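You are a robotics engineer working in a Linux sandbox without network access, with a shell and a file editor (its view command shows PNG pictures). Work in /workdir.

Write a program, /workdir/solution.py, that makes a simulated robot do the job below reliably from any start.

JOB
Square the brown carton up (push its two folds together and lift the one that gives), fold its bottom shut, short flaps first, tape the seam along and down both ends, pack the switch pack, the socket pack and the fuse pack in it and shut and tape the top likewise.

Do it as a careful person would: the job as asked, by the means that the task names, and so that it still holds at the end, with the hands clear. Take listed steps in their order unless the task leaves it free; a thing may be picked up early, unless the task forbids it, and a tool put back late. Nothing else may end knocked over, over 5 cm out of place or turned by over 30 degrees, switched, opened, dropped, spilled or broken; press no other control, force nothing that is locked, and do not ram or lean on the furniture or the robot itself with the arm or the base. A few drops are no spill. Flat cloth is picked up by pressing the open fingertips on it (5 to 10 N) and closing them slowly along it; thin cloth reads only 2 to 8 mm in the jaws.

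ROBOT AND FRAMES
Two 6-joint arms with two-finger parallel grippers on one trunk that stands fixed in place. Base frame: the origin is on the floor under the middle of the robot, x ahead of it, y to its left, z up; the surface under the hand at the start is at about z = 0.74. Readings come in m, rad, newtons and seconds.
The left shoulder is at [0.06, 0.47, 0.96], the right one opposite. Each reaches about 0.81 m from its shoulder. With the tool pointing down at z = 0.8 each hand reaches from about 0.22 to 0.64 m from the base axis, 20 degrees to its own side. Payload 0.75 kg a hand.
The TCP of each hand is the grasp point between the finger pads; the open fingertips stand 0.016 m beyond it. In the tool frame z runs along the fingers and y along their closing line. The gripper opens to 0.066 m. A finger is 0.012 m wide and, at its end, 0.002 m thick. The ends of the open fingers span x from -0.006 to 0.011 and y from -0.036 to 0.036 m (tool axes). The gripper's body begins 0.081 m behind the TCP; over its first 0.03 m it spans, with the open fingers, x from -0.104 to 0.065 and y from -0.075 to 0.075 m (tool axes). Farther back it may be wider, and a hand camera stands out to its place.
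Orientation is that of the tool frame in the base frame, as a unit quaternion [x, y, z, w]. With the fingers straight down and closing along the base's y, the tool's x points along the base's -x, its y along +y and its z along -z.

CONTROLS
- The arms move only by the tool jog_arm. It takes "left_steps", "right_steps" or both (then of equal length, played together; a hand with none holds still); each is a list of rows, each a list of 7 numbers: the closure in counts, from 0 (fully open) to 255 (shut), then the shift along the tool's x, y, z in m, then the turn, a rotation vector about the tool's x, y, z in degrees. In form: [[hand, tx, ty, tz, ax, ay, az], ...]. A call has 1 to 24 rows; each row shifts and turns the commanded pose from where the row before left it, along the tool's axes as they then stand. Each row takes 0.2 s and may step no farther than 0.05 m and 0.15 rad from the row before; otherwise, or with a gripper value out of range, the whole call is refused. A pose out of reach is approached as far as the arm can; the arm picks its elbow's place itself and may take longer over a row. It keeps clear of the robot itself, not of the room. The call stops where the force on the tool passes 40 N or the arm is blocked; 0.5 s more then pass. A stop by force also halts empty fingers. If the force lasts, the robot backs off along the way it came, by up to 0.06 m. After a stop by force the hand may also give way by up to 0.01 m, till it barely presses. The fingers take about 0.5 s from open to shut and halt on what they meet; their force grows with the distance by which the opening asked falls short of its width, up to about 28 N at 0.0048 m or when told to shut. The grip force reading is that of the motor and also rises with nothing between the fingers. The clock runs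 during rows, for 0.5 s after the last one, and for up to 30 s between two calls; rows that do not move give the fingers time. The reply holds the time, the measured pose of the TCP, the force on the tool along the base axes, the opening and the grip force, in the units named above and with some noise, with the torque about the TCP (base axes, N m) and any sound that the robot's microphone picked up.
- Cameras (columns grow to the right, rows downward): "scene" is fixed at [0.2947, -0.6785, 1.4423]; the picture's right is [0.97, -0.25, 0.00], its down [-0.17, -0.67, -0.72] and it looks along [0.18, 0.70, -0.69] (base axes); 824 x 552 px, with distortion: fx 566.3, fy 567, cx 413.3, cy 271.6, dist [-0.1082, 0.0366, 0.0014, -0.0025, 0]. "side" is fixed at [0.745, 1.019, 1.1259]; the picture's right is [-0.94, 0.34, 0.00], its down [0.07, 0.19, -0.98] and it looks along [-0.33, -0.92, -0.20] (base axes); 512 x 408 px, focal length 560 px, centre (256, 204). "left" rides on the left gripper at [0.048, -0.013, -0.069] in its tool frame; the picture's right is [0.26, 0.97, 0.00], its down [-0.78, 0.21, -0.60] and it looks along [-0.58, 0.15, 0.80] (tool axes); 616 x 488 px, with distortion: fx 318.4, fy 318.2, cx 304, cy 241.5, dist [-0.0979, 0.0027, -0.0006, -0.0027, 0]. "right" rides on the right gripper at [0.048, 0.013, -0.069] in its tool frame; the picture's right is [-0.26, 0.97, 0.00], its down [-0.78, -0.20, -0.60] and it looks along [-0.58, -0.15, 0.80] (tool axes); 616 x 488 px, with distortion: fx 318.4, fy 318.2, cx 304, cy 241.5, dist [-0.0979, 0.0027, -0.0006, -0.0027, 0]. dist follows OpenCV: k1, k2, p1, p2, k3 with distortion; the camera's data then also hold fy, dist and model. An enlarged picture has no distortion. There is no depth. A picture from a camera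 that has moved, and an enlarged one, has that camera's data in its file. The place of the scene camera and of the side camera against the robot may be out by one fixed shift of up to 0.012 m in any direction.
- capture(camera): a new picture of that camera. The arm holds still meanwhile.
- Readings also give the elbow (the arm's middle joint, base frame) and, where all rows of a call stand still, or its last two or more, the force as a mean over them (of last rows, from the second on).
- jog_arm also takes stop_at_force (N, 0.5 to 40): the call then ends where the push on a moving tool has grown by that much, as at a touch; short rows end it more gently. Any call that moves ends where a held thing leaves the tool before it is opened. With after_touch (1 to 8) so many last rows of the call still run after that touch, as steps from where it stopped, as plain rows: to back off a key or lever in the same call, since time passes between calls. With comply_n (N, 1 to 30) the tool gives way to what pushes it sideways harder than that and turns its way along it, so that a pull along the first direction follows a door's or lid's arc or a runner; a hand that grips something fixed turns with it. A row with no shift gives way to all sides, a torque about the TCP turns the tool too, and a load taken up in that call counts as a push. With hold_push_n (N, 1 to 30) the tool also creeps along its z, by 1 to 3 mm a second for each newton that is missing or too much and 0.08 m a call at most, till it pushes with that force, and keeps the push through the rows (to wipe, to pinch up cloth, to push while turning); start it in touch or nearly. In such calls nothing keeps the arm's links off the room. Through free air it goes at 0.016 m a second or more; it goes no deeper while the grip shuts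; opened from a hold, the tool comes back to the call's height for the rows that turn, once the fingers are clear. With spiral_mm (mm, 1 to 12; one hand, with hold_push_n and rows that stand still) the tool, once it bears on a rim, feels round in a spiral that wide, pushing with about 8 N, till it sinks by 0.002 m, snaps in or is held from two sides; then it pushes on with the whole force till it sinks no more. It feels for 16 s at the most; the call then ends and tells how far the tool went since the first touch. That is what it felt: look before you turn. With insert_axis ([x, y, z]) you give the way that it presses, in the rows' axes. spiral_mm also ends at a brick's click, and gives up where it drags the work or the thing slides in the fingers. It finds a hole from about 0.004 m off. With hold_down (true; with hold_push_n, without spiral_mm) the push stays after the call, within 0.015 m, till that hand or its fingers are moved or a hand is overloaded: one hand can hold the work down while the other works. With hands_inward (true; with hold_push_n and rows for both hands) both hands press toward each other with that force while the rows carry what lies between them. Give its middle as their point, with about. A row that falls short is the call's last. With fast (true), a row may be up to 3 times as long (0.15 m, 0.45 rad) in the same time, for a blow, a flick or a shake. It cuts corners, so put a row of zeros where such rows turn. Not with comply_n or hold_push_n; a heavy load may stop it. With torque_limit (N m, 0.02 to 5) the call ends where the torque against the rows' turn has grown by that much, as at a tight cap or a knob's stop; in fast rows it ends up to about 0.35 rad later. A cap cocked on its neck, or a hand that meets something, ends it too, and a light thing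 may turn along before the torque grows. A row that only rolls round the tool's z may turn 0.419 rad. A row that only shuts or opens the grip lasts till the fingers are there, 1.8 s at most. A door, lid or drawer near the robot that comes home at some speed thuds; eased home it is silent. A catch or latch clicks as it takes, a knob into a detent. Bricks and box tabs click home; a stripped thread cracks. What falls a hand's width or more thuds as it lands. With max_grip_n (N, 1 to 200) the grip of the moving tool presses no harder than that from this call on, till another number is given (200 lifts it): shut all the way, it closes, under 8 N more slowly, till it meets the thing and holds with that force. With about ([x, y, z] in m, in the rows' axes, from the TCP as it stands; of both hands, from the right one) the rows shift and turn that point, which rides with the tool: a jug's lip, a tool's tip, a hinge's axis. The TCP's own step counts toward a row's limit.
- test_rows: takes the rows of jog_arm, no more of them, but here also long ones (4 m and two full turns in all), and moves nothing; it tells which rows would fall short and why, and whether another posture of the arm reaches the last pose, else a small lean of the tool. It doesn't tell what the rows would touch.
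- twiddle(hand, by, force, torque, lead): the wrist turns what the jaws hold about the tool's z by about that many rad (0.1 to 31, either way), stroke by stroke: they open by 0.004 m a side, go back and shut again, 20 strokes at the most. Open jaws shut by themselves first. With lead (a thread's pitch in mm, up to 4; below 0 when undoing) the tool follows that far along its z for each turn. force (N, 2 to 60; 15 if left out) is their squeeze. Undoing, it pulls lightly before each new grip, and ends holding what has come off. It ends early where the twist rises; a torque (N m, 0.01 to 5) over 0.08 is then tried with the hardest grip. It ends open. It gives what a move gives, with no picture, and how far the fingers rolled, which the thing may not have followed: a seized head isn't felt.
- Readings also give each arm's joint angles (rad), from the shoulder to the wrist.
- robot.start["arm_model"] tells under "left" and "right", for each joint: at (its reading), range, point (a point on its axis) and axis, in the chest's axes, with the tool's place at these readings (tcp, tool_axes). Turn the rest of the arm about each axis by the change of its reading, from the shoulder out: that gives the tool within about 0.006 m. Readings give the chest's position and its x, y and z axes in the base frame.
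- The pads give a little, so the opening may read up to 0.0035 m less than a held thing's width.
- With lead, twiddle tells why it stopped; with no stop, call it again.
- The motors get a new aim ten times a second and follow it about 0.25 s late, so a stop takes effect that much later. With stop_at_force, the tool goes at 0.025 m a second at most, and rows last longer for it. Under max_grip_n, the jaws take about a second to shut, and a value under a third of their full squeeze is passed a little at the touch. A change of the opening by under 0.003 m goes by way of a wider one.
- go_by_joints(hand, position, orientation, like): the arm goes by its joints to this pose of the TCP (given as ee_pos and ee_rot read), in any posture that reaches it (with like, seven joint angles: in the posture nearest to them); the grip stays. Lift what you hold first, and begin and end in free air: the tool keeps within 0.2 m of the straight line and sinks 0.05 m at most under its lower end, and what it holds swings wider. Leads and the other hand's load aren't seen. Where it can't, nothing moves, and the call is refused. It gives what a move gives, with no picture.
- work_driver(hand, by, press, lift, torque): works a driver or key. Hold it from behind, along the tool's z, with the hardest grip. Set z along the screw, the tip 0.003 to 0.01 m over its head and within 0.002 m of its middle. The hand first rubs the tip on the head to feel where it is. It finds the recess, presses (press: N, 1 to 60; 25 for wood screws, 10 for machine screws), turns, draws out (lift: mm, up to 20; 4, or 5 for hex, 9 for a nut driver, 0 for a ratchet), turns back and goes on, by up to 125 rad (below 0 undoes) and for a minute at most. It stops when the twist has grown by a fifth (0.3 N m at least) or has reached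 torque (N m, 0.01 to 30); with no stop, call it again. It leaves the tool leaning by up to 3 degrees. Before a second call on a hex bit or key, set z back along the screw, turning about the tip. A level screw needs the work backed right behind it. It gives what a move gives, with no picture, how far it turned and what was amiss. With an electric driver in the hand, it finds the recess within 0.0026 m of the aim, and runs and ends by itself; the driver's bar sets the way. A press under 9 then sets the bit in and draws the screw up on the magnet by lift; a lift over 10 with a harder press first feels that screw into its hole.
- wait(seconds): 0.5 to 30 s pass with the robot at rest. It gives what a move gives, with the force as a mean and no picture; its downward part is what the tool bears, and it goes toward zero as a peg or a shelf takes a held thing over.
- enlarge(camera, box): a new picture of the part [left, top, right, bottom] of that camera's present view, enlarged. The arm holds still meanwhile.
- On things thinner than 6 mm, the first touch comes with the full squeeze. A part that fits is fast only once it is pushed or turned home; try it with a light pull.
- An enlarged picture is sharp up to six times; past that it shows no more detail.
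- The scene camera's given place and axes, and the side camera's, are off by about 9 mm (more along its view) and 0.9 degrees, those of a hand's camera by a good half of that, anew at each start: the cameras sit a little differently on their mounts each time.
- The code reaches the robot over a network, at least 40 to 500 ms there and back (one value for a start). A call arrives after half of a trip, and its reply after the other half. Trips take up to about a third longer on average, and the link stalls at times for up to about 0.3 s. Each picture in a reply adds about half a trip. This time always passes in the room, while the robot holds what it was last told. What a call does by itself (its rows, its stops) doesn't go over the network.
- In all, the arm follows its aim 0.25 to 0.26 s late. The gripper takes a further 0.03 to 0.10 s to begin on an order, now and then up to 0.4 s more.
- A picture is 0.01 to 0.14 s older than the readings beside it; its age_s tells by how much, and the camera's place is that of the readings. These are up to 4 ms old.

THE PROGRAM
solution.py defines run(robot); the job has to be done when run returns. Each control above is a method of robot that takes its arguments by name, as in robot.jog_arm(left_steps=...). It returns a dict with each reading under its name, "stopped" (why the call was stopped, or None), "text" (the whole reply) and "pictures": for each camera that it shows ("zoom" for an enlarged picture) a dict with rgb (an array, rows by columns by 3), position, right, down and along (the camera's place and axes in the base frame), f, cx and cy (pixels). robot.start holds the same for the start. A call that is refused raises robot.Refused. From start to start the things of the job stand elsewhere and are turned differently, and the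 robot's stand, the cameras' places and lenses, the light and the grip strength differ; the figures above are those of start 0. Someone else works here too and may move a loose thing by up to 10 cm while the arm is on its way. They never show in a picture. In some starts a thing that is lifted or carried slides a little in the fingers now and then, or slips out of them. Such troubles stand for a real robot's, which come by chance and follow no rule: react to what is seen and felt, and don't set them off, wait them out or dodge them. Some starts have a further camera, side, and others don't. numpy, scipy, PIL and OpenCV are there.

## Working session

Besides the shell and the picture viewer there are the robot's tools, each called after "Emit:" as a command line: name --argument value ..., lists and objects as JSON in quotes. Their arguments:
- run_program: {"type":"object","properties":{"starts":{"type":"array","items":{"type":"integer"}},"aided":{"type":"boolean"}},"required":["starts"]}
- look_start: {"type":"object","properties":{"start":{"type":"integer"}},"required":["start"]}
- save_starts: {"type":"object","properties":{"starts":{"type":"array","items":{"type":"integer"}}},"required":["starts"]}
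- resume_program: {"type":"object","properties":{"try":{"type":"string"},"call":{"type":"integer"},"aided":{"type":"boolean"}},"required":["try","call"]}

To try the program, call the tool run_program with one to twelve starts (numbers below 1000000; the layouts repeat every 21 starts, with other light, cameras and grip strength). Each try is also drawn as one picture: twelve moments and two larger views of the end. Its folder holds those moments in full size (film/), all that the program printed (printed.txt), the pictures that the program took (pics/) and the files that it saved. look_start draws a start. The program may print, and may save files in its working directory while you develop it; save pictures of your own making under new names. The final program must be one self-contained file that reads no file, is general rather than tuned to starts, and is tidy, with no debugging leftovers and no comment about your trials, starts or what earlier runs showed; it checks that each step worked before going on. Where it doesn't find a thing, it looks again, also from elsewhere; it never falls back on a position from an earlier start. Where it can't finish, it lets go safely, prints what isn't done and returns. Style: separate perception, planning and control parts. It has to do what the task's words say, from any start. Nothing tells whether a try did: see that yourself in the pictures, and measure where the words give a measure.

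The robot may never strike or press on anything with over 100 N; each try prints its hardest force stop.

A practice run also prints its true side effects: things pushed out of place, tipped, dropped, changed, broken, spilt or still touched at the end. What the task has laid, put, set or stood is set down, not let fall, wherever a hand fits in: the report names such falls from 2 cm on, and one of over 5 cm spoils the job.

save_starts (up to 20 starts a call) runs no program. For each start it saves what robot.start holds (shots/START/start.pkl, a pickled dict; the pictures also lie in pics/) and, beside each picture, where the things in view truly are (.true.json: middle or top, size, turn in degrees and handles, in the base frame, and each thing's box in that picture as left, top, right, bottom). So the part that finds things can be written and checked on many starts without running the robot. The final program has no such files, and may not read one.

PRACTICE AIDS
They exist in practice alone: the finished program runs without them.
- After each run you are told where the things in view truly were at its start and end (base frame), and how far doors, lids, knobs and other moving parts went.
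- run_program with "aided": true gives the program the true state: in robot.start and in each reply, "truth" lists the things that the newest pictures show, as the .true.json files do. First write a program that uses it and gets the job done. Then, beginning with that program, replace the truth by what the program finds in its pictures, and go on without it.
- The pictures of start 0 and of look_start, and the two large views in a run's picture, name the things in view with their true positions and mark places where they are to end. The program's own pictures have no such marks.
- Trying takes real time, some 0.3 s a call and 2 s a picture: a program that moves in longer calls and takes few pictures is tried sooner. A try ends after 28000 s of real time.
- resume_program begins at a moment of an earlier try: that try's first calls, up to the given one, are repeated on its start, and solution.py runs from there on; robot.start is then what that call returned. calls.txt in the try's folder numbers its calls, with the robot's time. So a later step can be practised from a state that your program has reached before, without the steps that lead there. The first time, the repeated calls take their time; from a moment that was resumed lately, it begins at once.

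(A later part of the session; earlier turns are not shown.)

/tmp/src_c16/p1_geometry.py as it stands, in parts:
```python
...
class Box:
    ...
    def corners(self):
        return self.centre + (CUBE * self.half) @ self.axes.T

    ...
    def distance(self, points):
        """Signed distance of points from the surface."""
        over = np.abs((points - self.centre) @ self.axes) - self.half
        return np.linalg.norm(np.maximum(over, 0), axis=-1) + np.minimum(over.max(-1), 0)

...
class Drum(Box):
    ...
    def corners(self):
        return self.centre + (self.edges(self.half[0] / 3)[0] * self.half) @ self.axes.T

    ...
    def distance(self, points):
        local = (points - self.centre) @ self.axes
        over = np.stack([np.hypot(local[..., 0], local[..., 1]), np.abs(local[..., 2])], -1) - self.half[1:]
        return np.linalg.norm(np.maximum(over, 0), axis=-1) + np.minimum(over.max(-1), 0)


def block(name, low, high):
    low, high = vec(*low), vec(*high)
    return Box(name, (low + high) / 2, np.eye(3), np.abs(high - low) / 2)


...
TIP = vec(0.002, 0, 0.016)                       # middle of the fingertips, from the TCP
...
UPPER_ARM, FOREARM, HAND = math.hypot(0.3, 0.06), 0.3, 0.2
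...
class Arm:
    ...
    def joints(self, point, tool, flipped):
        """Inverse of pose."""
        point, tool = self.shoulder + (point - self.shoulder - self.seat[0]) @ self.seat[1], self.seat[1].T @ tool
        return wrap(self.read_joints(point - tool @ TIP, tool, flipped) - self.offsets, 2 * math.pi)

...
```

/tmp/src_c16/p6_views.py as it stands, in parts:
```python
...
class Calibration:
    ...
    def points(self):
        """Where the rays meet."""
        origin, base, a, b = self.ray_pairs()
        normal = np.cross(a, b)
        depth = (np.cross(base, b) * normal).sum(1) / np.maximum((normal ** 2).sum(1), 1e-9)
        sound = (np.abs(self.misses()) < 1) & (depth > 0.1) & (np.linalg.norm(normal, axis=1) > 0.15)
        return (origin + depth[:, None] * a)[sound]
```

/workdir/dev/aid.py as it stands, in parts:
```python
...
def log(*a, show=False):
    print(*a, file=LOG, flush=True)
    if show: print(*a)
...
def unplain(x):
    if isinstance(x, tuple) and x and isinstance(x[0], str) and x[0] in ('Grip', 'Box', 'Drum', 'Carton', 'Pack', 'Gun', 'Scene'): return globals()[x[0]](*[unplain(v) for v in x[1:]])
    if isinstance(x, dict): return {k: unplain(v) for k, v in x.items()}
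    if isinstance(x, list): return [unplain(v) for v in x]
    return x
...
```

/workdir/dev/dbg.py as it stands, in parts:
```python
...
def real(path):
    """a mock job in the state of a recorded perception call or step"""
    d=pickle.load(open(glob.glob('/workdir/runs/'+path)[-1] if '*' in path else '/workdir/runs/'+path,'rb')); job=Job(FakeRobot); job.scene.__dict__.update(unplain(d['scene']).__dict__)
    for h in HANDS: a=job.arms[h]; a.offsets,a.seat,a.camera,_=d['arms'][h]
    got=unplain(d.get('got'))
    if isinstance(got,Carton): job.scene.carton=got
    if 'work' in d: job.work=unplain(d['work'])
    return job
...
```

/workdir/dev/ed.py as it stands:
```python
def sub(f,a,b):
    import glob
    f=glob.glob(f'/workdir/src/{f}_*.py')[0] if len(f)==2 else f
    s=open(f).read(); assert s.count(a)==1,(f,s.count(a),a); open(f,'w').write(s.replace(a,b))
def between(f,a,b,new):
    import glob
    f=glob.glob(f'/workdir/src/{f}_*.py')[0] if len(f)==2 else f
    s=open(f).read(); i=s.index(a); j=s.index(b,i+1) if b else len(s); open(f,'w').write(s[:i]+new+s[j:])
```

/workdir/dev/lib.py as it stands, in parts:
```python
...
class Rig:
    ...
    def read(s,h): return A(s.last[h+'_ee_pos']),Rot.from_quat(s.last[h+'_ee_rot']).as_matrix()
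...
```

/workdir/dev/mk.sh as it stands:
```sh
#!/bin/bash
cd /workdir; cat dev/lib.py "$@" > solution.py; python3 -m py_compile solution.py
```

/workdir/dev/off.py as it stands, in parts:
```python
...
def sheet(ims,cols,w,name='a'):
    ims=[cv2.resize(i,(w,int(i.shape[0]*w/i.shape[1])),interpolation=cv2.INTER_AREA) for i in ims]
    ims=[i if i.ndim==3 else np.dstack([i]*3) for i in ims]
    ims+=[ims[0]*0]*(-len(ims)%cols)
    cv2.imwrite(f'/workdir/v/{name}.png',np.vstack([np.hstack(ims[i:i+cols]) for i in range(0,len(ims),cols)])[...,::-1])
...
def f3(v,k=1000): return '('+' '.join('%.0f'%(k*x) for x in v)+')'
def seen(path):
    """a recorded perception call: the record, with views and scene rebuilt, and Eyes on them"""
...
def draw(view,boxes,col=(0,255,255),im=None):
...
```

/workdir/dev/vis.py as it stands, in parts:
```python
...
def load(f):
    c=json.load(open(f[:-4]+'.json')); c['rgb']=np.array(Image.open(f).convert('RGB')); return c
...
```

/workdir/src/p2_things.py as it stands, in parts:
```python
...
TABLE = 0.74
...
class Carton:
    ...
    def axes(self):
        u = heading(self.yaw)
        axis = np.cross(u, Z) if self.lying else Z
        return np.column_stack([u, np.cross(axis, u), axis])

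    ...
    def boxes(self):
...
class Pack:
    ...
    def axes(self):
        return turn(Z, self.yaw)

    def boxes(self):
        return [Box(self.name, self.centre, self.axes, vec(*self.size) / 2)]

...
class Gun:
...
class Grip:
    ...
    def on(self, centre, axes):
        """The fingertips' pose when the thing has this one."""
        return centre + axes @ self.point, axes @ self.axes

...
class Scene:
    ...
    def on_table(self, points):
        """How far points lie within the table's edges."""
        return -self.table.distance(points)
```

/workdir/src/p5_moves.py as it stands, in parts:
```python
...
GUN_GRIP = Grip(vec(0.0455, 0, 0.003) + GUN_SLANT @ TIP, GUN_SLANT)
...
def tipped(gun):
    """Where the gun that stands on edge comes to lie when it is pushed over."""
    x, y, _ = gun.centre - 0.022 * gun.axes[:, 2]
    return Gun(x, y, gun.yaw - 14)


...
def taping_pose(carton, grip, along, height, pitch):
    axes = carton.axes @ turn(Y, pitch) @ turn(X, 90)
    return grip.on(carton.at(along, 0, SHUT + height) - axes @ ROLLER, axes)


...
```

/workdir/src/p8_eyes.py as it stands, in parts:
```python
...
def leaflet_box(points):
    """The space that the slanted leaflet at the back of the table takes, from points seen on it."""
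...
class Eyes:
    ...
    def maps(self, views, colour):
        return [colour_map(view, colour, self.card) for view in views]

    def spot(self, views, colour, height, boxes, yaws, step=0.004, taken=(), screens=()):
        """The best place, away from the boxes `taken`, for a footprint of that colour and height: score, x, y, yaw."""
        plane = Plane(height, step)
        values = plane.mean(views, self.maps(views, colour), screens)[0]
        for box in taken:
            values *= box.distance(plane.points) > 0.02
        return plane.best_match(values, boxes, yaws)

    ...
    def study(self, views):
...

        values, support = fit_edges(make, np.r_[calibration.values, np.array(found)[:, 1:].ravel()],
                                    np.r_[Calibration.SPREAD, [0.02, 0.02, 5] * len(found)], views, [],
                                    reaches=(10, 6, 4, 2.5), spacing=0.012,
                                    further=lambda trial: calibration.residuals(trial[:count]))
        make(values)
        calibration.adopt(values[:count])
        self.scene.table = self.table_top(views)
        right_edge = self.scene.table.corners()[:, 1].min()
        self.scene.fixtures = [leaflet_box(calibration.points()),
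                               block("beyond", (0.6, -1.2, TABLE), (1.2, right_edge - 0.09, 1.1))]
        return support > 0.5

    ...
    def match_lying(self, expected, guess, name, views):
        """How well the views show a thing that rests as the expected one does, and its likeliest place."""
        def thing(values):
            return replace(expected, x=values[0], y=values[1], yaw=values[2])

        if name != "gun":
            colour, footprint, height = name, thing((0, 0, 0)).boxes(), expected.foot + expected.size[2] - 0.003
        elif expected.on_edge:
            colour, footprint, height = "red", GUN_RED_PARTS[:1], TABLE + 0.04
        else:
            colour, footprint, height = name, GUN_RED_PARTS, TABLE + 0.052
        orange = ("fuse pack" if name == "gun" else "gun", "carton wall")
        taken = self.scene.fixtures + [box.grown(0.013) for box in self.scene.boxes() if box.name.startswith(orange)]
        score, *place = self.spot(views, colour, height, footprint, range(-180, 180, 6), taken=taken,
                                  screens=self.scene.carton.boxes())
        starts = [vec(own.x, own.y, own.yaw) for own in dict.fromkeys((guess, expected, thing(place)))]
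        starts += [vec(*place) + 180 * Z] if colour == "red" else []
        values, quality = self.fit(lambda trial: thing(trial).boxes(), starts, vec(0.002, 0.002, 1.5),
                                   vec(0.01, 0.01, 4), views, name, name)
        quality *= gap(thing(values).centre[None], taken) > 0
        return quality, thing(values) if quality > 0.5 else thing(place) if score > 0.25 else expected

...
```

```bash
cd /workdir; export OMP_NUM_THREADS=1; python3 - <<'EOF'
exec(open('/workdir/dev/ed.py').read())
sub('p5','''gun.centre - 0.022 * gun.axes[:, 2]
    return Gun(x, y, gun.yaw - 14)''','''gun.centre - 0.09 * gun.axes[:, 2]
    return Gun(x, y, gun.yaw - 18)''')
EOF
cat /tmp/o0 /tmp/o1 | cut -c1-420; sed -n '/^== 11/,/SNAG/p' runs/082_start59/log.txt | grep -v "look\|capt\|begin\|grasp\|hold_c\|let_go" | sed 's/jog_ run_strip:[0-9]*<lay_tape//; s/ t[0-9]* //' | awk '/roller/{sub(/ *roller/,""); print p " " $0; p=""; next}{if(p)print p; p=$0}' | cut -c1-140 | tail -28; echo; sed -n '/^== 11/,/strip /p' runs/082_start60/log.txt | grep -v "look\|capt\|begin\|grasp\|let_go" | cut -c1-130 | head -36
```

```text
078_start10/see057 socket pack ok [(0.69, 1, 0), (0.4, 1, 0), (0.64, 2, 0)]
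078_start12/see138 gun more [(0.66, 3, 1)]
078_start14/see296 socket pack ok [(0.57, 3, 1), (0.55, 2, 0)]
078_start19/see445 gun more [(0.63, 19, -1)]
078_start3/see309 socket pack ok [(0.61, 2, 0), (0.59, 2, 0)]
078_start9/see365 fuse pack ok [(0.44, 3, 0), (0.44, 3, 0), (0.52, 3, 0)]
079_start23/see144 gun ok [(0.63, 1, 0), (0.69, 1, 0), (0.29, 0, 18)]
079_start25/see441 gun ok [(0.64, 2, 1), (0.63, 1, 0), (0.36, 12, 13)]
079_start27/see153 gun ok [(0.58, 1, 1), (0.76, 2, 0), (0.36, 8, 13)]
079_start30/see468 gun ok [(0.63, 2, -1), (0.72, 0, 0), (0.31, 4, 16)]
079_start34/see235 gun ok [(0.65, 2, -1), (0.69, 1, -1), (0.38, 6, 11)]
079_start34/see541 gun ok [(0.63, 2, -1), (0.71, 1, 0), (0.38, 6, 11)]
079_start38/see144 gun ok [(0.67, 3, -1), (0.75, 3, -1), (0.38, 8, 11)]
079_start42/see284 switch pack ok [(0.97, 6, 0)]
079_start43/see245 gun ok [(0.67, 1, -1), (0.77, 0, 0), (0.4, 6, 12)]
[(('fuse pack', 'ok', 1, False), 25), (('fuse pack', 'ok', 2, False), 21), (('fuse pack', 'ok', 3, False), 1), (('gun', 'more', 1, False), 1), (('gun', 'more', 1, True), 1), (('gun', 'ok', 1, False), 24), (('gun', 'ok', 3, True), 8), (('socket pack', 'ok', 1, False), 8), (('socket pack', 'ok', 2, False), 11), (('socket pack', 'ok', 3, False), 1), (('switch pack', 'ok', 1, False), 24), (('switch pack', 'ok', 1, True),
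078_start10/see395 fuse pack ok [(0.53, 1, 0), (0.57, 1, -1)]
078_start12/see211 gun more [(0.63, 3, 1)]
078_start12/see471 gun more [(0.65, 3, 0)]
078_start13/see228 gun more [(0.65, 3, -1)]
078_start16/see441 gun more [(0.64, 2, -1)]
078_start17/see325 socket pack ok [(0.78, 2, 0), (0.86, 358, 42)]
078_start19/see363 fuse pack more [(0.4, 1, 0), (0.4, 1, 0)]
078_start19/see516 gun more [(0.66, 1, 1)]
078_start3/see225 gun more [(0.65, 1, 1)]
079_start42/see076 switch pack ok [(0.96, 8, 0)]
079_start42/see364 fuse pack ok [(0.22, 6, 0), (0.86, 6, 0)]
[(('fuse pack', 'more', 2, False), 1), (('fuse pack', 'ok', 1, False), 21), (('fuse pack', 'ok', 2, False), 22), (('fuse pack', 'ok', 2, True), 1), (('gun', 'more', 1, False), 6), (('gun', 'ok', 1, False), 27), (('socket pack', 'ok', 1, False), 8), (('socket pack', 'ok', 2, False), 13), (('socket pack', 'ok', 2, True), 1), (('switch pack', 'ok', 1, False), 24), (('switch pack', 'ok', 1, True), 1), (('switch pack', 'o
445jog_ lift_gun:2596<tape R5(392 -346 818) F(1 2 -12) w22
452 see held n2 q[] 0s (2 0 -3)(1 11 1)
452 see carton n2 q[0.92] 0s (382 -67) -37.6 c90 (87 87 51 52)
458 R6(517 -172 975) F(0 -0 -2) w22  (0.147, -0.049, 87) (147 -3 -48)  give (0 0 0) aside -5
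459 R1(517 -173 974) F(7 4 -5) w22  (0.147, -0.049, 87) (148 -5 -49)  give (0 0 0) aside -4
460 R10(498 -160 973) F(14 4 -4) w22  (0.106, -0.049, 88) (126 -5 -50)  give (1 0 0) aside -3
461 R1(497 -159 974) F(-7 -7 -6) w22 heard: rip
462 R2(497 -159 974) F(12 1 -4) w22  (0.097, -0.049, 90) (126 -5 -48)  give (7 0 0) aside -1
463 R2(495 -156 978) F(6 -2 -8) w22  (0.098, -0.043, 89) (126 -4 -45)  give (8 0 0) aside -1
464 R3(492 -154 985) F(6 -3 -10) w22 heard: rip  (0.098, -0.035, 88) (126 -4 -38)  give (8 0 0) aside -1
465 R4(490 -151 998) F(7 -2 -9) w22  (0.098, -0.022, 87) (126 -4 -25)  give (8 0 0) aside -1
466 R3(488 -149 1012) F(9 -1 -7) w22 heard: rip  (0.098, -0.011, 86) (126 -3 -12)  give (9 0 0) aside -1
467 R4(482 -142 1029) F(4 -2 -7) w22 heard: rip  (0.094, 0.002, 85) (110 -0 6)  give (0 0 0) aside -4
468 R3(476 -140 1034) F(1 -0 -8) w22  (0.096, 0.011, 85) (101 -4 11)  give (0 0 0) aside -5
469 R2(475 -139 1041) F(0 1 -9) w22  (0.098, 0.018, 85) (99 -3 18)  give (0 0 0) aside -5
470 R4(469 -134 1035) F(10 6 1) w22  (0.097, 0.005, 83) (97 1 12)  give (0 0 2) aside -8
471 R9(442 -117 1035) F(8 6 2) w22 heard: rip  (0.082, 0.003, 77) (86 -2 12)  give (0 0 2) aside -10
472 R8(417 -101 1033) F(8 8 3) w22 heard: rip  (0.068, 0.003, 72) (72 -5 12)  give (0 0 2) aside -9
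473 R7(401 -86 1032) F(-1 -4 4) w22  (0.05, 0.002, 70) (59 -3 12)  give (0 0 2) aside -10
474 R6(382 -72 1032) F(-3 -8 -1) w22 heard: rip  (0.028, 0.002, 70) (33 -3 12)  give (0 0 2) aside -11
477 R11(347 -46 1029) F(-2 -8 0) w22 heard: rip  (0, 0.001, 65) (4 -3 12)  give (0 0 2) aside -11
478 R12(312 -19 1024) F(-1 -8 0) w22 heard: rip, rip  (-0.03, 0, 60) (-24 -4 12)  give (0 0 2) aside -11
479 R14(270 12 1013) F(0 -10 -0) w22 heard: rip  (-0.06, -0.001, 52) (-53 -5 12)  give (0 0 3) aside -10
480 R13(233 42 1001) F(1 -11 -1) w22 heard: rip, rip  (-0.09, -0.002, 45) (-82 -5 12)  give (0 0 3) aside -10
481 R7(214 58 995) F(2 -13 0) w22 heard: rip  (-0.107, -0.002, 42) (-99 -3 13)  give (0 0 3) aside -10
488 R7(189 73 992) F(2 -15 -5) w22  (-0.121, 0, 40) (-129 -6 8)  give (0 0 3) aside -8
489 R8(167 91 979) F(4 -18 -6) w22  (-0.14, -0.007, 37) (-150 -5 2)  give (0 0 3) aside -7
   SNAG the does not get round the corner |rrr|r|rrr|rrrrrr|r| (-150 -5 2) (0 0 3) 

== 11 tape the top @403 653s 
407 t929 jog_ flank:2343<carry L7(290 27 787) F(-2 5 4) w0 R7(476 -169 788) F(-5 -3 3) w66
408 t930 jog_ carry:2351<set_straight L5(303 15 785) F(-4 6 4) w0 R5(465 -154 786) F(11 2 -6) w66
409 t932 jog_ carry:2352<set_straight L5(303 14 785) F(-6 8 0) w0 R5(464 -153 786) F(14 0 -6) w66
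410 t933 jog_ carry:2353<set_straight L3(292 -12 799) F(-5 12 3) w0 R3(468 -164 801) F(-5 -6 0) w66
411 t935 jog_ carry:2354<set_straight L3(292 -14 785) F(-8 12 7) w0 R3(471 -163 791) F(-7 -7 6) w66
412 t936 jog_ carry:2356<set_straight L3(281 -5 785) F(3 -8 -4) w0 R3(484 -174 790) F(-12 -2 3) w66
413 t937 jog_ carry:2357<set_straight L8(281 -5 787) F(4 -7 -8) w0 R8(483 -174 801) F(13 4 -5) w66
421 see carton n2 q[0.76] 1s (383 -87) -40.1 c92 (87 87 51 53)
423 see lying n1 q[0.78] 1s (612 -437) 13.9
430 t966 jog_ lift_gun:2596<tape R5(666 -424 812) F(8 -0 -12) w22
439 see held n2 q[] 0s (1 0 -1)(0 11 0)
439 see carton n2 q[0.71] 0s (381 -87) -40.3 c93 (87 87 51 53)
440 t999 jog_ hold_carton:2605<lay_tape L24(324 -76 1002) F(2 -12 -0) w66
441 t1003 jog_ hold_carton:2605<lay_tape L17(322 -42 925) F(2 -11 -2) w66
442 t1004 go_b hold_carton:2605<lay_tape L0(323 -38 920) F(-0 -1 3) w66
443 t1006 jog_ hold_carton:2606<lay_tape L7(327 -42 855) F(1 -3 9) w66
444 t1008 jog_ hold_carton:2607<lay_tape L4(327 -41 847) F(-1 3 19) w66
445 t1010 jog_ run_strip:2640<lay_tape R6(518 -196 1000) F(1 -1 -0) w22
     roller (0.147, -0.049, 87) (156 11 -23)  give (0 0 0) aside -14
446 t1010 jog_ run_strip:2640<lay_tape R1(511 -203 995) F(11 5 -3) w22
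     roller (0.147, -0.049, 87) (154 0 -28)  give (0 0 0) aside -17
447 t1013 jog_ run_strip:2641<lay_tape R10(488 -188 996) F(13 3 -4) w22
     roller (0.106, -0.049, 88) (126 -3 -27)  give (-1 0 0) aside -18
448 t1014 jog_ run_strip:2641<lay_tape R1(487 -190 997) F(-6 -5 -7) w22
     roller (0.097, -0.049, 90) (126 -5 -25)  give (3 0 0) aside -17
449 t1015 jog_ run_strip:2641<lay_tape R3(486 -188 1003) F(7 -2 -8) w22
     roller (0.098, -0.043, 89) (126 -4 -20)  give (3 0 0) aside -17
450 t1016 jog_ run_strip:2641<lay_tape R3(482 -187 1010) F(8 -1 -8) w22 heard: rip
     roller (0.098, -0.035, 88) (126 -6 -13)  give (4 0 0) aside -16
451 t1018 jog_ run_strip:2641<lay_tape R4(477 -179 1028) F(4 -2 -8) w22 heard: rip
452 t1019 jog_ run_strip:2641<lay_tape R2(475 -178 1028) F(13 3 -1) w22
     roller (0.098, -0.022, 87) (126 -2 5)  give (11 0 0) aside -19
453 t1020 jog_ run_strip:2641<lay_tape R3(459 -166 1034) F(2 0 -10) w22
454 t1022 jog_ run_strip:2641<lay_tape R6(444 -152 1034) F(8 6 -2) w22
  SNAG the carton is not felt where it was seen  (126 -5 11) (52 0 0) 
```

```bash
cd /workdir; export OMP_NUM_THREADS=1; python3 - <<'EOF'
import glob,re,collections
C=collections.Counter()
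for f in sorted(glob.glob('/workdir/runs/07[3-9]*/log.txt')+glob.glob('/workdir/runs/08*/log.txt')):
    st=0; h=None
    for l in open(f):
        if l.startswith('=='): st=int(l.split()[1])
        m=re.search(r'see held.*s \((.*?)\)\((\S+) (\S+) (\S+)\)',l)
        if m and st in (4,11): h=int(m.group(3))
        if h is not None and (l.startswith('  strip') or 'SNAG' in l) and '081_start49' not in f: C[h,'SNAG' in l]+=1; h=None
print(sorted(C.items()))
EOF
cat > /tmp/s17.py <<'EOF'
exec(open('/workdir/dev/off.py').read())
d=seen(glob.glob('/workdir/runs/078_start17/see325*')[0]); e=d['eyes']; ex=d['args'][0]; V=d['views']
q,g=e.match_lying(ex,ex,ex.name,V); print(q,f3((g.x,g.y,g.foot)),f3((ex.x,ex.y)),e.scene.on_table(g.centre))
sheet([x for v,m in zip(V,e.maps(V,ex.name)) for x in (draw(v,g.boxes()),(255*m).astype(np.uint8))],4,400)
EOF
python3 /tmp/s17.py
```

```text
[((-1, False), 3), ((0, False), 11), ((0, True), 1), ((1, False), 8), ((1, True), 2), ((2, False), 14), ((3, False), 15), ((3, True), 2), ((4, False), 9), ((4, True), 1), ((5, False), 5), ((6, False), 2), ((7, False), 4), ((8, False), 2), ((8, True), 1), ((9, False), 10), ((9, True), 4), ((10, False), 6), ((10, True), 4), ((11, False), 7), ((11, True), 5), ((12, False), 1)]
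0.8564201665996634 (505 -443 781) (417 -98) -0.05700079054381041
```

View /workdir/v/a.png

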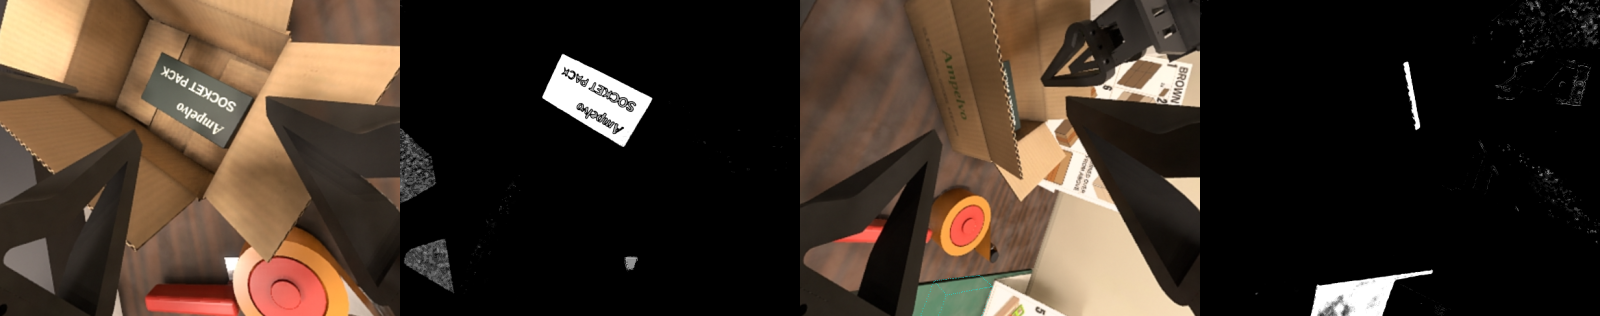

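```bash
cd /workdir; export OMP_NUM_THREADS=1; cat > /tmp/e1.py <<'EOF'
exec(open('/workdir/dev/ed.py').read())
sub('p8','''        score, *place = self.spot(views, colour''','''        taken += [self.scene.past_table(0, 0.03)] if name != "gun" else []
        score, *place = self.spot(views, colour''')
sub('p8','''        right_edge = self.scene.table.corners()[:, 1].min()
        self.scene.fixtures = [leaflet_box(calibration.points()),
                               block("beyond", (0.6, -1.2, TABLE), (1.2, right_edge - 0.09, 1.1))]
''','''        self.scene.fixtures = [leaflet_box(calibration.points()), self.scene.past_table(0.6, 0.09)]
''')
sub('p2','''        return -self.table.distance(points)
''','''        return -self.table.distance(points)

    def past_table(self, ahead, margin):
        """The space to the right of the table, where the next bench stands, from so far ahead on."""
        return block("beyond", (ahead, -1.2, TABLE), (1.2, self.table.corners()[:, 1].min() - margin, 1.1))
''')
EOF
python3 /tmp/e1.py; python3 /tmp/s17.py; grep -n "def within_reach" -A14 src/p1*.py; grep -n "^JOINT_RANGE" -A2 src/p1*.py; python3 - <<'EOF'
import glob,re
for f in sorted(glob.glob('/workdir/runs/079*/log.txt')+glob.glob('/workdir/runs/08[0-2]*/log.txt')):
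    st=0; h=None; o=''
    if '081_start49' in f: continue
    for l in open(f):
        if l.startswith('=='): st=int(l.split()[1])
        m=re.search(r'see held.*s \((.*?)\)\((\S+) (\S+) (\S+)\)',l)
        if m and st in (4,11): h=int(m.group(3))
        m=re.search(r'roller \(0.147, -0.049, 87\) \((.*?)\)',l)
        if m: b=m.group(1).split()[2]
        m=re.search(r'roller \(-0.14, -0.007, 37\) \((.*?)\)',l)
        if m: c=m.group(1).split()[2]
        if h is not None and (l.startswith('  strip') or 'SNAG' in l): o+=' %d/%s/%s%s'%(h,b,c,'!'*('SNAG' in l)); h=None; c='-'
    print(f[20:25],o,end=' |')
EOF
cat > /tmp/t60.py <<'EOF'
exec(open('/workdir/dev/dbg.py').read())
job=real('082_start60/see439_carton.pkl'); g=unplain(pickle.load(open('/workdir/runs/082_start60/see439_held.pkl','rb'))['got']); a=job.arms['right']; print()
for grip in (GUN_GRIP,g):
  for s in ((.16,.03,85),(.147,-.049,87),(.147,-.049,80),(.147,-.049,94),(.135,-.049,87),(.126,-.049,88),(.097,-.049,90)):
    p,t=taping_pose(job.scene.carton,grip,*s); q=a.joints(p,t,False); print(s,q,'%.3f'%np.linalg.norm(p-t[:,2]*(HAND+TIP[2])-a.shoulder))
EOF
python3 /tmp/t60.py
```

```text
0.7755232861579475 (417 -97 781) (417 -98) 0.21678593069437702
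295:    def within_reach(self, point, tool, reach=0.578):
296-        """The tool, leant about its fingertips toward the shoulder as far as reach demands."""
297-        home = self.shoulder + self.seat[0] - point
298-        for _ in range(90):
299-            if np.linalg.norm(home + (HAND + TIP[2]) * tool[:, 2]) <= reach:
300-                break
301-            tool = turn(unit(np.cross(-tool[:, 2], home)), 0.6) @ tool
302-        return tool
303-
304-
305-def joint_margin(q):
306-    """How far each posture is from joint limits and from the wrist's and elbow's dead points."""
307-    margin = np.minimum(q - JOINT_RANGE[:, 0], JOINT_RANGE[:, 1] - q).min(-1)
308-    margin = np.minimum(margin, np.minimum(np.abs(q[..., 4]) - 0.1, q[..., 2] - 0.5))
309-    return np.nan_to_num(margin, nan=-1.0)
191:JOINT_RANGE = np.array([[-3.054, 3.054], [-1.815, 1.2217], [0.035, 3.107],
192-                        [-3.054, 3.054], [-1.8326, 2.199], [-3.054, 3.054]])
193-PLATFORM = block("platform", (-0.4, -0.75, 0.6), (0.172, 0.75, 0.832))
art23  11/-53/-7 |art25  0/-52/-7 -1/-50/-6 |art27  10/-50/-7 10/-51/-1 |art28  4/-52/-5 3/-50/-7 |art30  3/-50/-7 3/-53/-6 |art31  4/-53/-7 1/-52/-6 |art34  6/-52/-7 4/-51/-6 |art38  0/-52/-7 1/-51/-7 |art42  9/-51/-6 5/-51/-7 |art43  9/-52/-6 9/-51/-5 |art23  11/-51/-6 |art20  3/-52/-7 3/-51/-6 |art41  9/-49/-8 7/-52/-6 |art44  3/-53/-7 4/-51/-7 |art45  10/-49/-7 9/-52/-7 |art46  3/-51/-7 0/-50/-7 |art47  2/-52/-7 -1/-50/-6 |art48  0/-52/-7 1/-50/-6 |art50  2/-50/-5 2/-51/-5 |art51  3/-52/-7 2/-53/-7 |art52  4/-52/-7 0/-51/-7 |art53  10/-50/-7 11/-52/-8 |art49  3/-51/-5 2/-51/-6 |art54  1/-52/-7 |art55  4/-50/-6 3/-52/-8 |art56  11/-50/-6 12/-51/1 |art57  0/-50/-7 0/-52/-7 |art58  5/-53/-6 |art59  8/-50/-4 11/-49/2! 10/-52/-6 |art60  4/-51/-6 11/-28/-!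 5/-51/-6 |art61  0/-52/-5 2/-53/-6 |art62  6/-50/-7 11/-51/-7 |art63  9/-53/-7 2/-50/-6 |art64  9/-52/-6 9/-50/-5 |
(0.16, 0.03, 85) [ 0.462  0.127  1.576  0.327  0.706 -0.632] 0.464
(0.147, -0.049, 87) [ 0.465  0.192  1.762  0.508  0.494 -0.814] 0.426
(0.147, -0.049, 80) [ 0.563  0.148  1.825  0.237  0.383 -0.588] 0.412
(0.147, -0.049, 94) [ 0.375  0.252  1.69   0.674  0.619 -0.931] 0.441
(0.135, -0.049, 87) [ 0.493  0.178  1.782  0.483  0.476 -0.773] 0.422
(0.126, -0.049, 88) [ 0.5    0.174  1.788  0.496  0.479 -0.767] 0.420
(0.097, -0.049, 90) [ 0.543  0.157  1.815  0.498  0.468 -0.717] 0.414
(0.16, 0.03, 85) [ 0.498  0.208  1.383  0.14   0.964 -0.451] 0.499
(0.147, -0.049, 87) [ 0.499  0.247  1.595  0.216  0.731 -0.518] 0.460
(0.147, -0.049, 80) [ 0.599  0.203  1.663 -0.006  0.652 -0.335] 0.447
(0.147, -0.049, 94) [ 0.407  0.31   1.518  0.387  0.831 -0.645] 0.475
(0.135, -0.049, 87) [ 0.526  0.233  1.615  0.197  0.719 -0.483] 0.456
(0.126, -0.049, 88) [ 0.532  0.231  1.62   0.212  0.722 -0.48 ] 0.455
(0.097, -0.049, 90) [ 0.57   0.215  1.647  0.226  0.717 -0.44 ] 0.450
```

```bash
cd /workdir; awk 'length>120 {print FILENAME": "FNR}' src/p*.py; wc -l src/p*.py; cat src/mk.sh; cat dev/go.sh; ls runs | tail -20
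```

```text
   309 src/p1_geometry.py
   196 src/p2_things.py
   136 src/p3_control.py
   271 src/p4_planning.py
   548 src/p5_moves.py
   178 src/p6_views.py
   208 src/p7_fitting.py
   278 src/p8_eyes.py
   619 src/p9_job.py
  2743 total
#!/bin/sh
# mk.sh [dev files...]: build solution.py from the parts, with optional development files appended
cd /workdir && cat src/p[1-9]_*.py "$@" > solution.py && python3 -m py_compile solution.py
#!/bin/sh
# go.sh [run K] [NAME=value ...]: build with the shim, optionally resuming at step K of a run
cd /workdir; python3 - "$@" <<'P'
import sys,base64,zlib,pickle,glob
a=[x for x in sys.argv[1:] if '=' not in x]; o=''
if a:
    d=glob.glob(f'runs/{a[0]}*')[0]; b=open(f'{d}/state{a[1]}.pkl','rb').read(); o+='RESUME=%r\n'%base64.b64encode(zlib.compress(b)); print('resume',d,'call',pickle.loads(b)['n'])
o+=''.join(x+'\n' for x in sys.argv[1:] if '=' in x)
open('/tmp/opts.py','w').write(o)
P
src/mk.sh dev/aid.py $X /tmp/opts.py
081_start47
081_start48
081_start49
081_start50
081_start51
081_start52
081_start53
082_start49
082_start54
082_start55
082_start56
082_start57
082_start58
082_start59
082_start60
082_start61
082_start62
082_start63
082_start64
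083_start54
```

```bash
cd /workdir; grep -n "class Roller" -A175 src/p5_moves.py
```

```text
468:class Roller:
469-    """Guides the held gun's roller over a carton. Places count along the seam, across it and over it.
470-
471-    The gun gives way in the fingers when it presses, which the arm's readings do not show. Toward
472-    the card this is felt by touch; sideways it is allowed for by aiming at `track` off the seam.
473-    """
474-
475-    def __init__(self, mover, carton, grip, track, lower):
476-        self.mover, self.control, self.carton, self.grip = mover, mover.control, carton, grip
477-        self.track = self.aside = track
478-        self.give = lower * Z
479-
480-    def place(self):
481-        centre, axes = self.grip.carried(*self.control.pose("right"))
482-        return (centre + axes @ ROLLER - self.carton.at(0, 0, SHUT)) @ self.carton.axes + self.give
483-
484-    def roll(self, way, face=None, step=0.004):
485-        """Roll along the way, pressing on the face with that normal if there is one. Returns the sounds heard."""
486-        heard = len(self.control.sounds)
487-        for goal in way:
488-            for _ in range(5):
489-                place = self.go(*goal, step)
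490-                if face is None or self.feel(place, face) < 0.0035:
491-                    break
492-        return self.control.sounds[heard:]
493-
494-    def go(self, along, height, pitch, step):
495-        """Tell the roller to a place. Returns where it has got to."""
496-        point, tool = taping_pose(self.carton, self.grip, along, height, pitch)
497-        stopped = self.mover.follow({"right": [(point + self.carton.axes @ (self.aside * Y - self.give), tool)]}, step)
498-        self.control.check_hold("right", HANDLE_WIDTH)
499-        place = self.place()
500-        if stopped or abs(place[0] - along) > 0.042:
501-            raise Snag("the gun is held up")
502-        self.aside = np.clip(self.aside + 0.7 * (self.track - place[1]), -0.025, 0.015)
503-        return place
504-
505-    def feel(self, place, face):
506-        """Note that the roller, which seems to be at the place, lies on the face. Returns how far the gun gave.
507-
508-        On the last end the gun swings down as it gives.
509-        """
510-        gave = abs(face[0]) * (HALF_LENGTH + BOARD / 2) + ROLLER_RADIUS - place @ face
511-        self.give += gave * (face - 0.5 * Z * (face[0] < 0))
512-        if np.abs(self.give).max() > 0.042:
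513-            raise Snag("the carton is not felt where it was seen")
514-        return gave
515-
516-    def ascend(self, way):
517-        """Roll up the first end till the tape covers it."""
518-        sounds = self.roll(way, X)
519-        while unbroken(sounds[::-1]) < END_RIPS:
520-            self.give[2] -= 0.004
521-            if self.give[2] < -0.017:
522-                raise Snag("the tape does not take")
523-            sounds += self.roll(way[-1:], X)
524-
525-    def climb(self, way):
526-        """Raise the roller till it gets over the first corner. Returns the sounds heard."""
527-        self.give[0] = max(self.give[0] - SPRING_BACK, 0)
528-        sounds = self.roll(way)
529-        while self.place()[0] > HALF_LENGTH and self.give[2] > -0.025:
530-            self.give[2] -= 0.003
531-            sounds += self.roll(way[-1:])
532-        return sounds
533-
534-    def descend(self, way):
535-        """Roll down the last end till the tape covers it. Returns the sounds heard."""
536-        if self.place()[2] > 0.001:
537-            raise Snag("the roller does not get round the corner")
538-        sounds = []
539-        for goal in way:
540-            if sounds.count("rip") < END_RIPS:
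541-                sounds += self.roll([goal], -X, 0.003)
542-        return sounds
543-
544-    def lift_off(self):
545-        along, _, height = self.place()
546-        self.control.aim["right"] = self.control.measured("right")
547-        self.mover.shift("right", 0.12 * along * self.carton.axes[:, 0] + 0.01 * Z, 0.004)
548-        self.mover.shift("right", (0.1 - height) * Z, 0.01)
```

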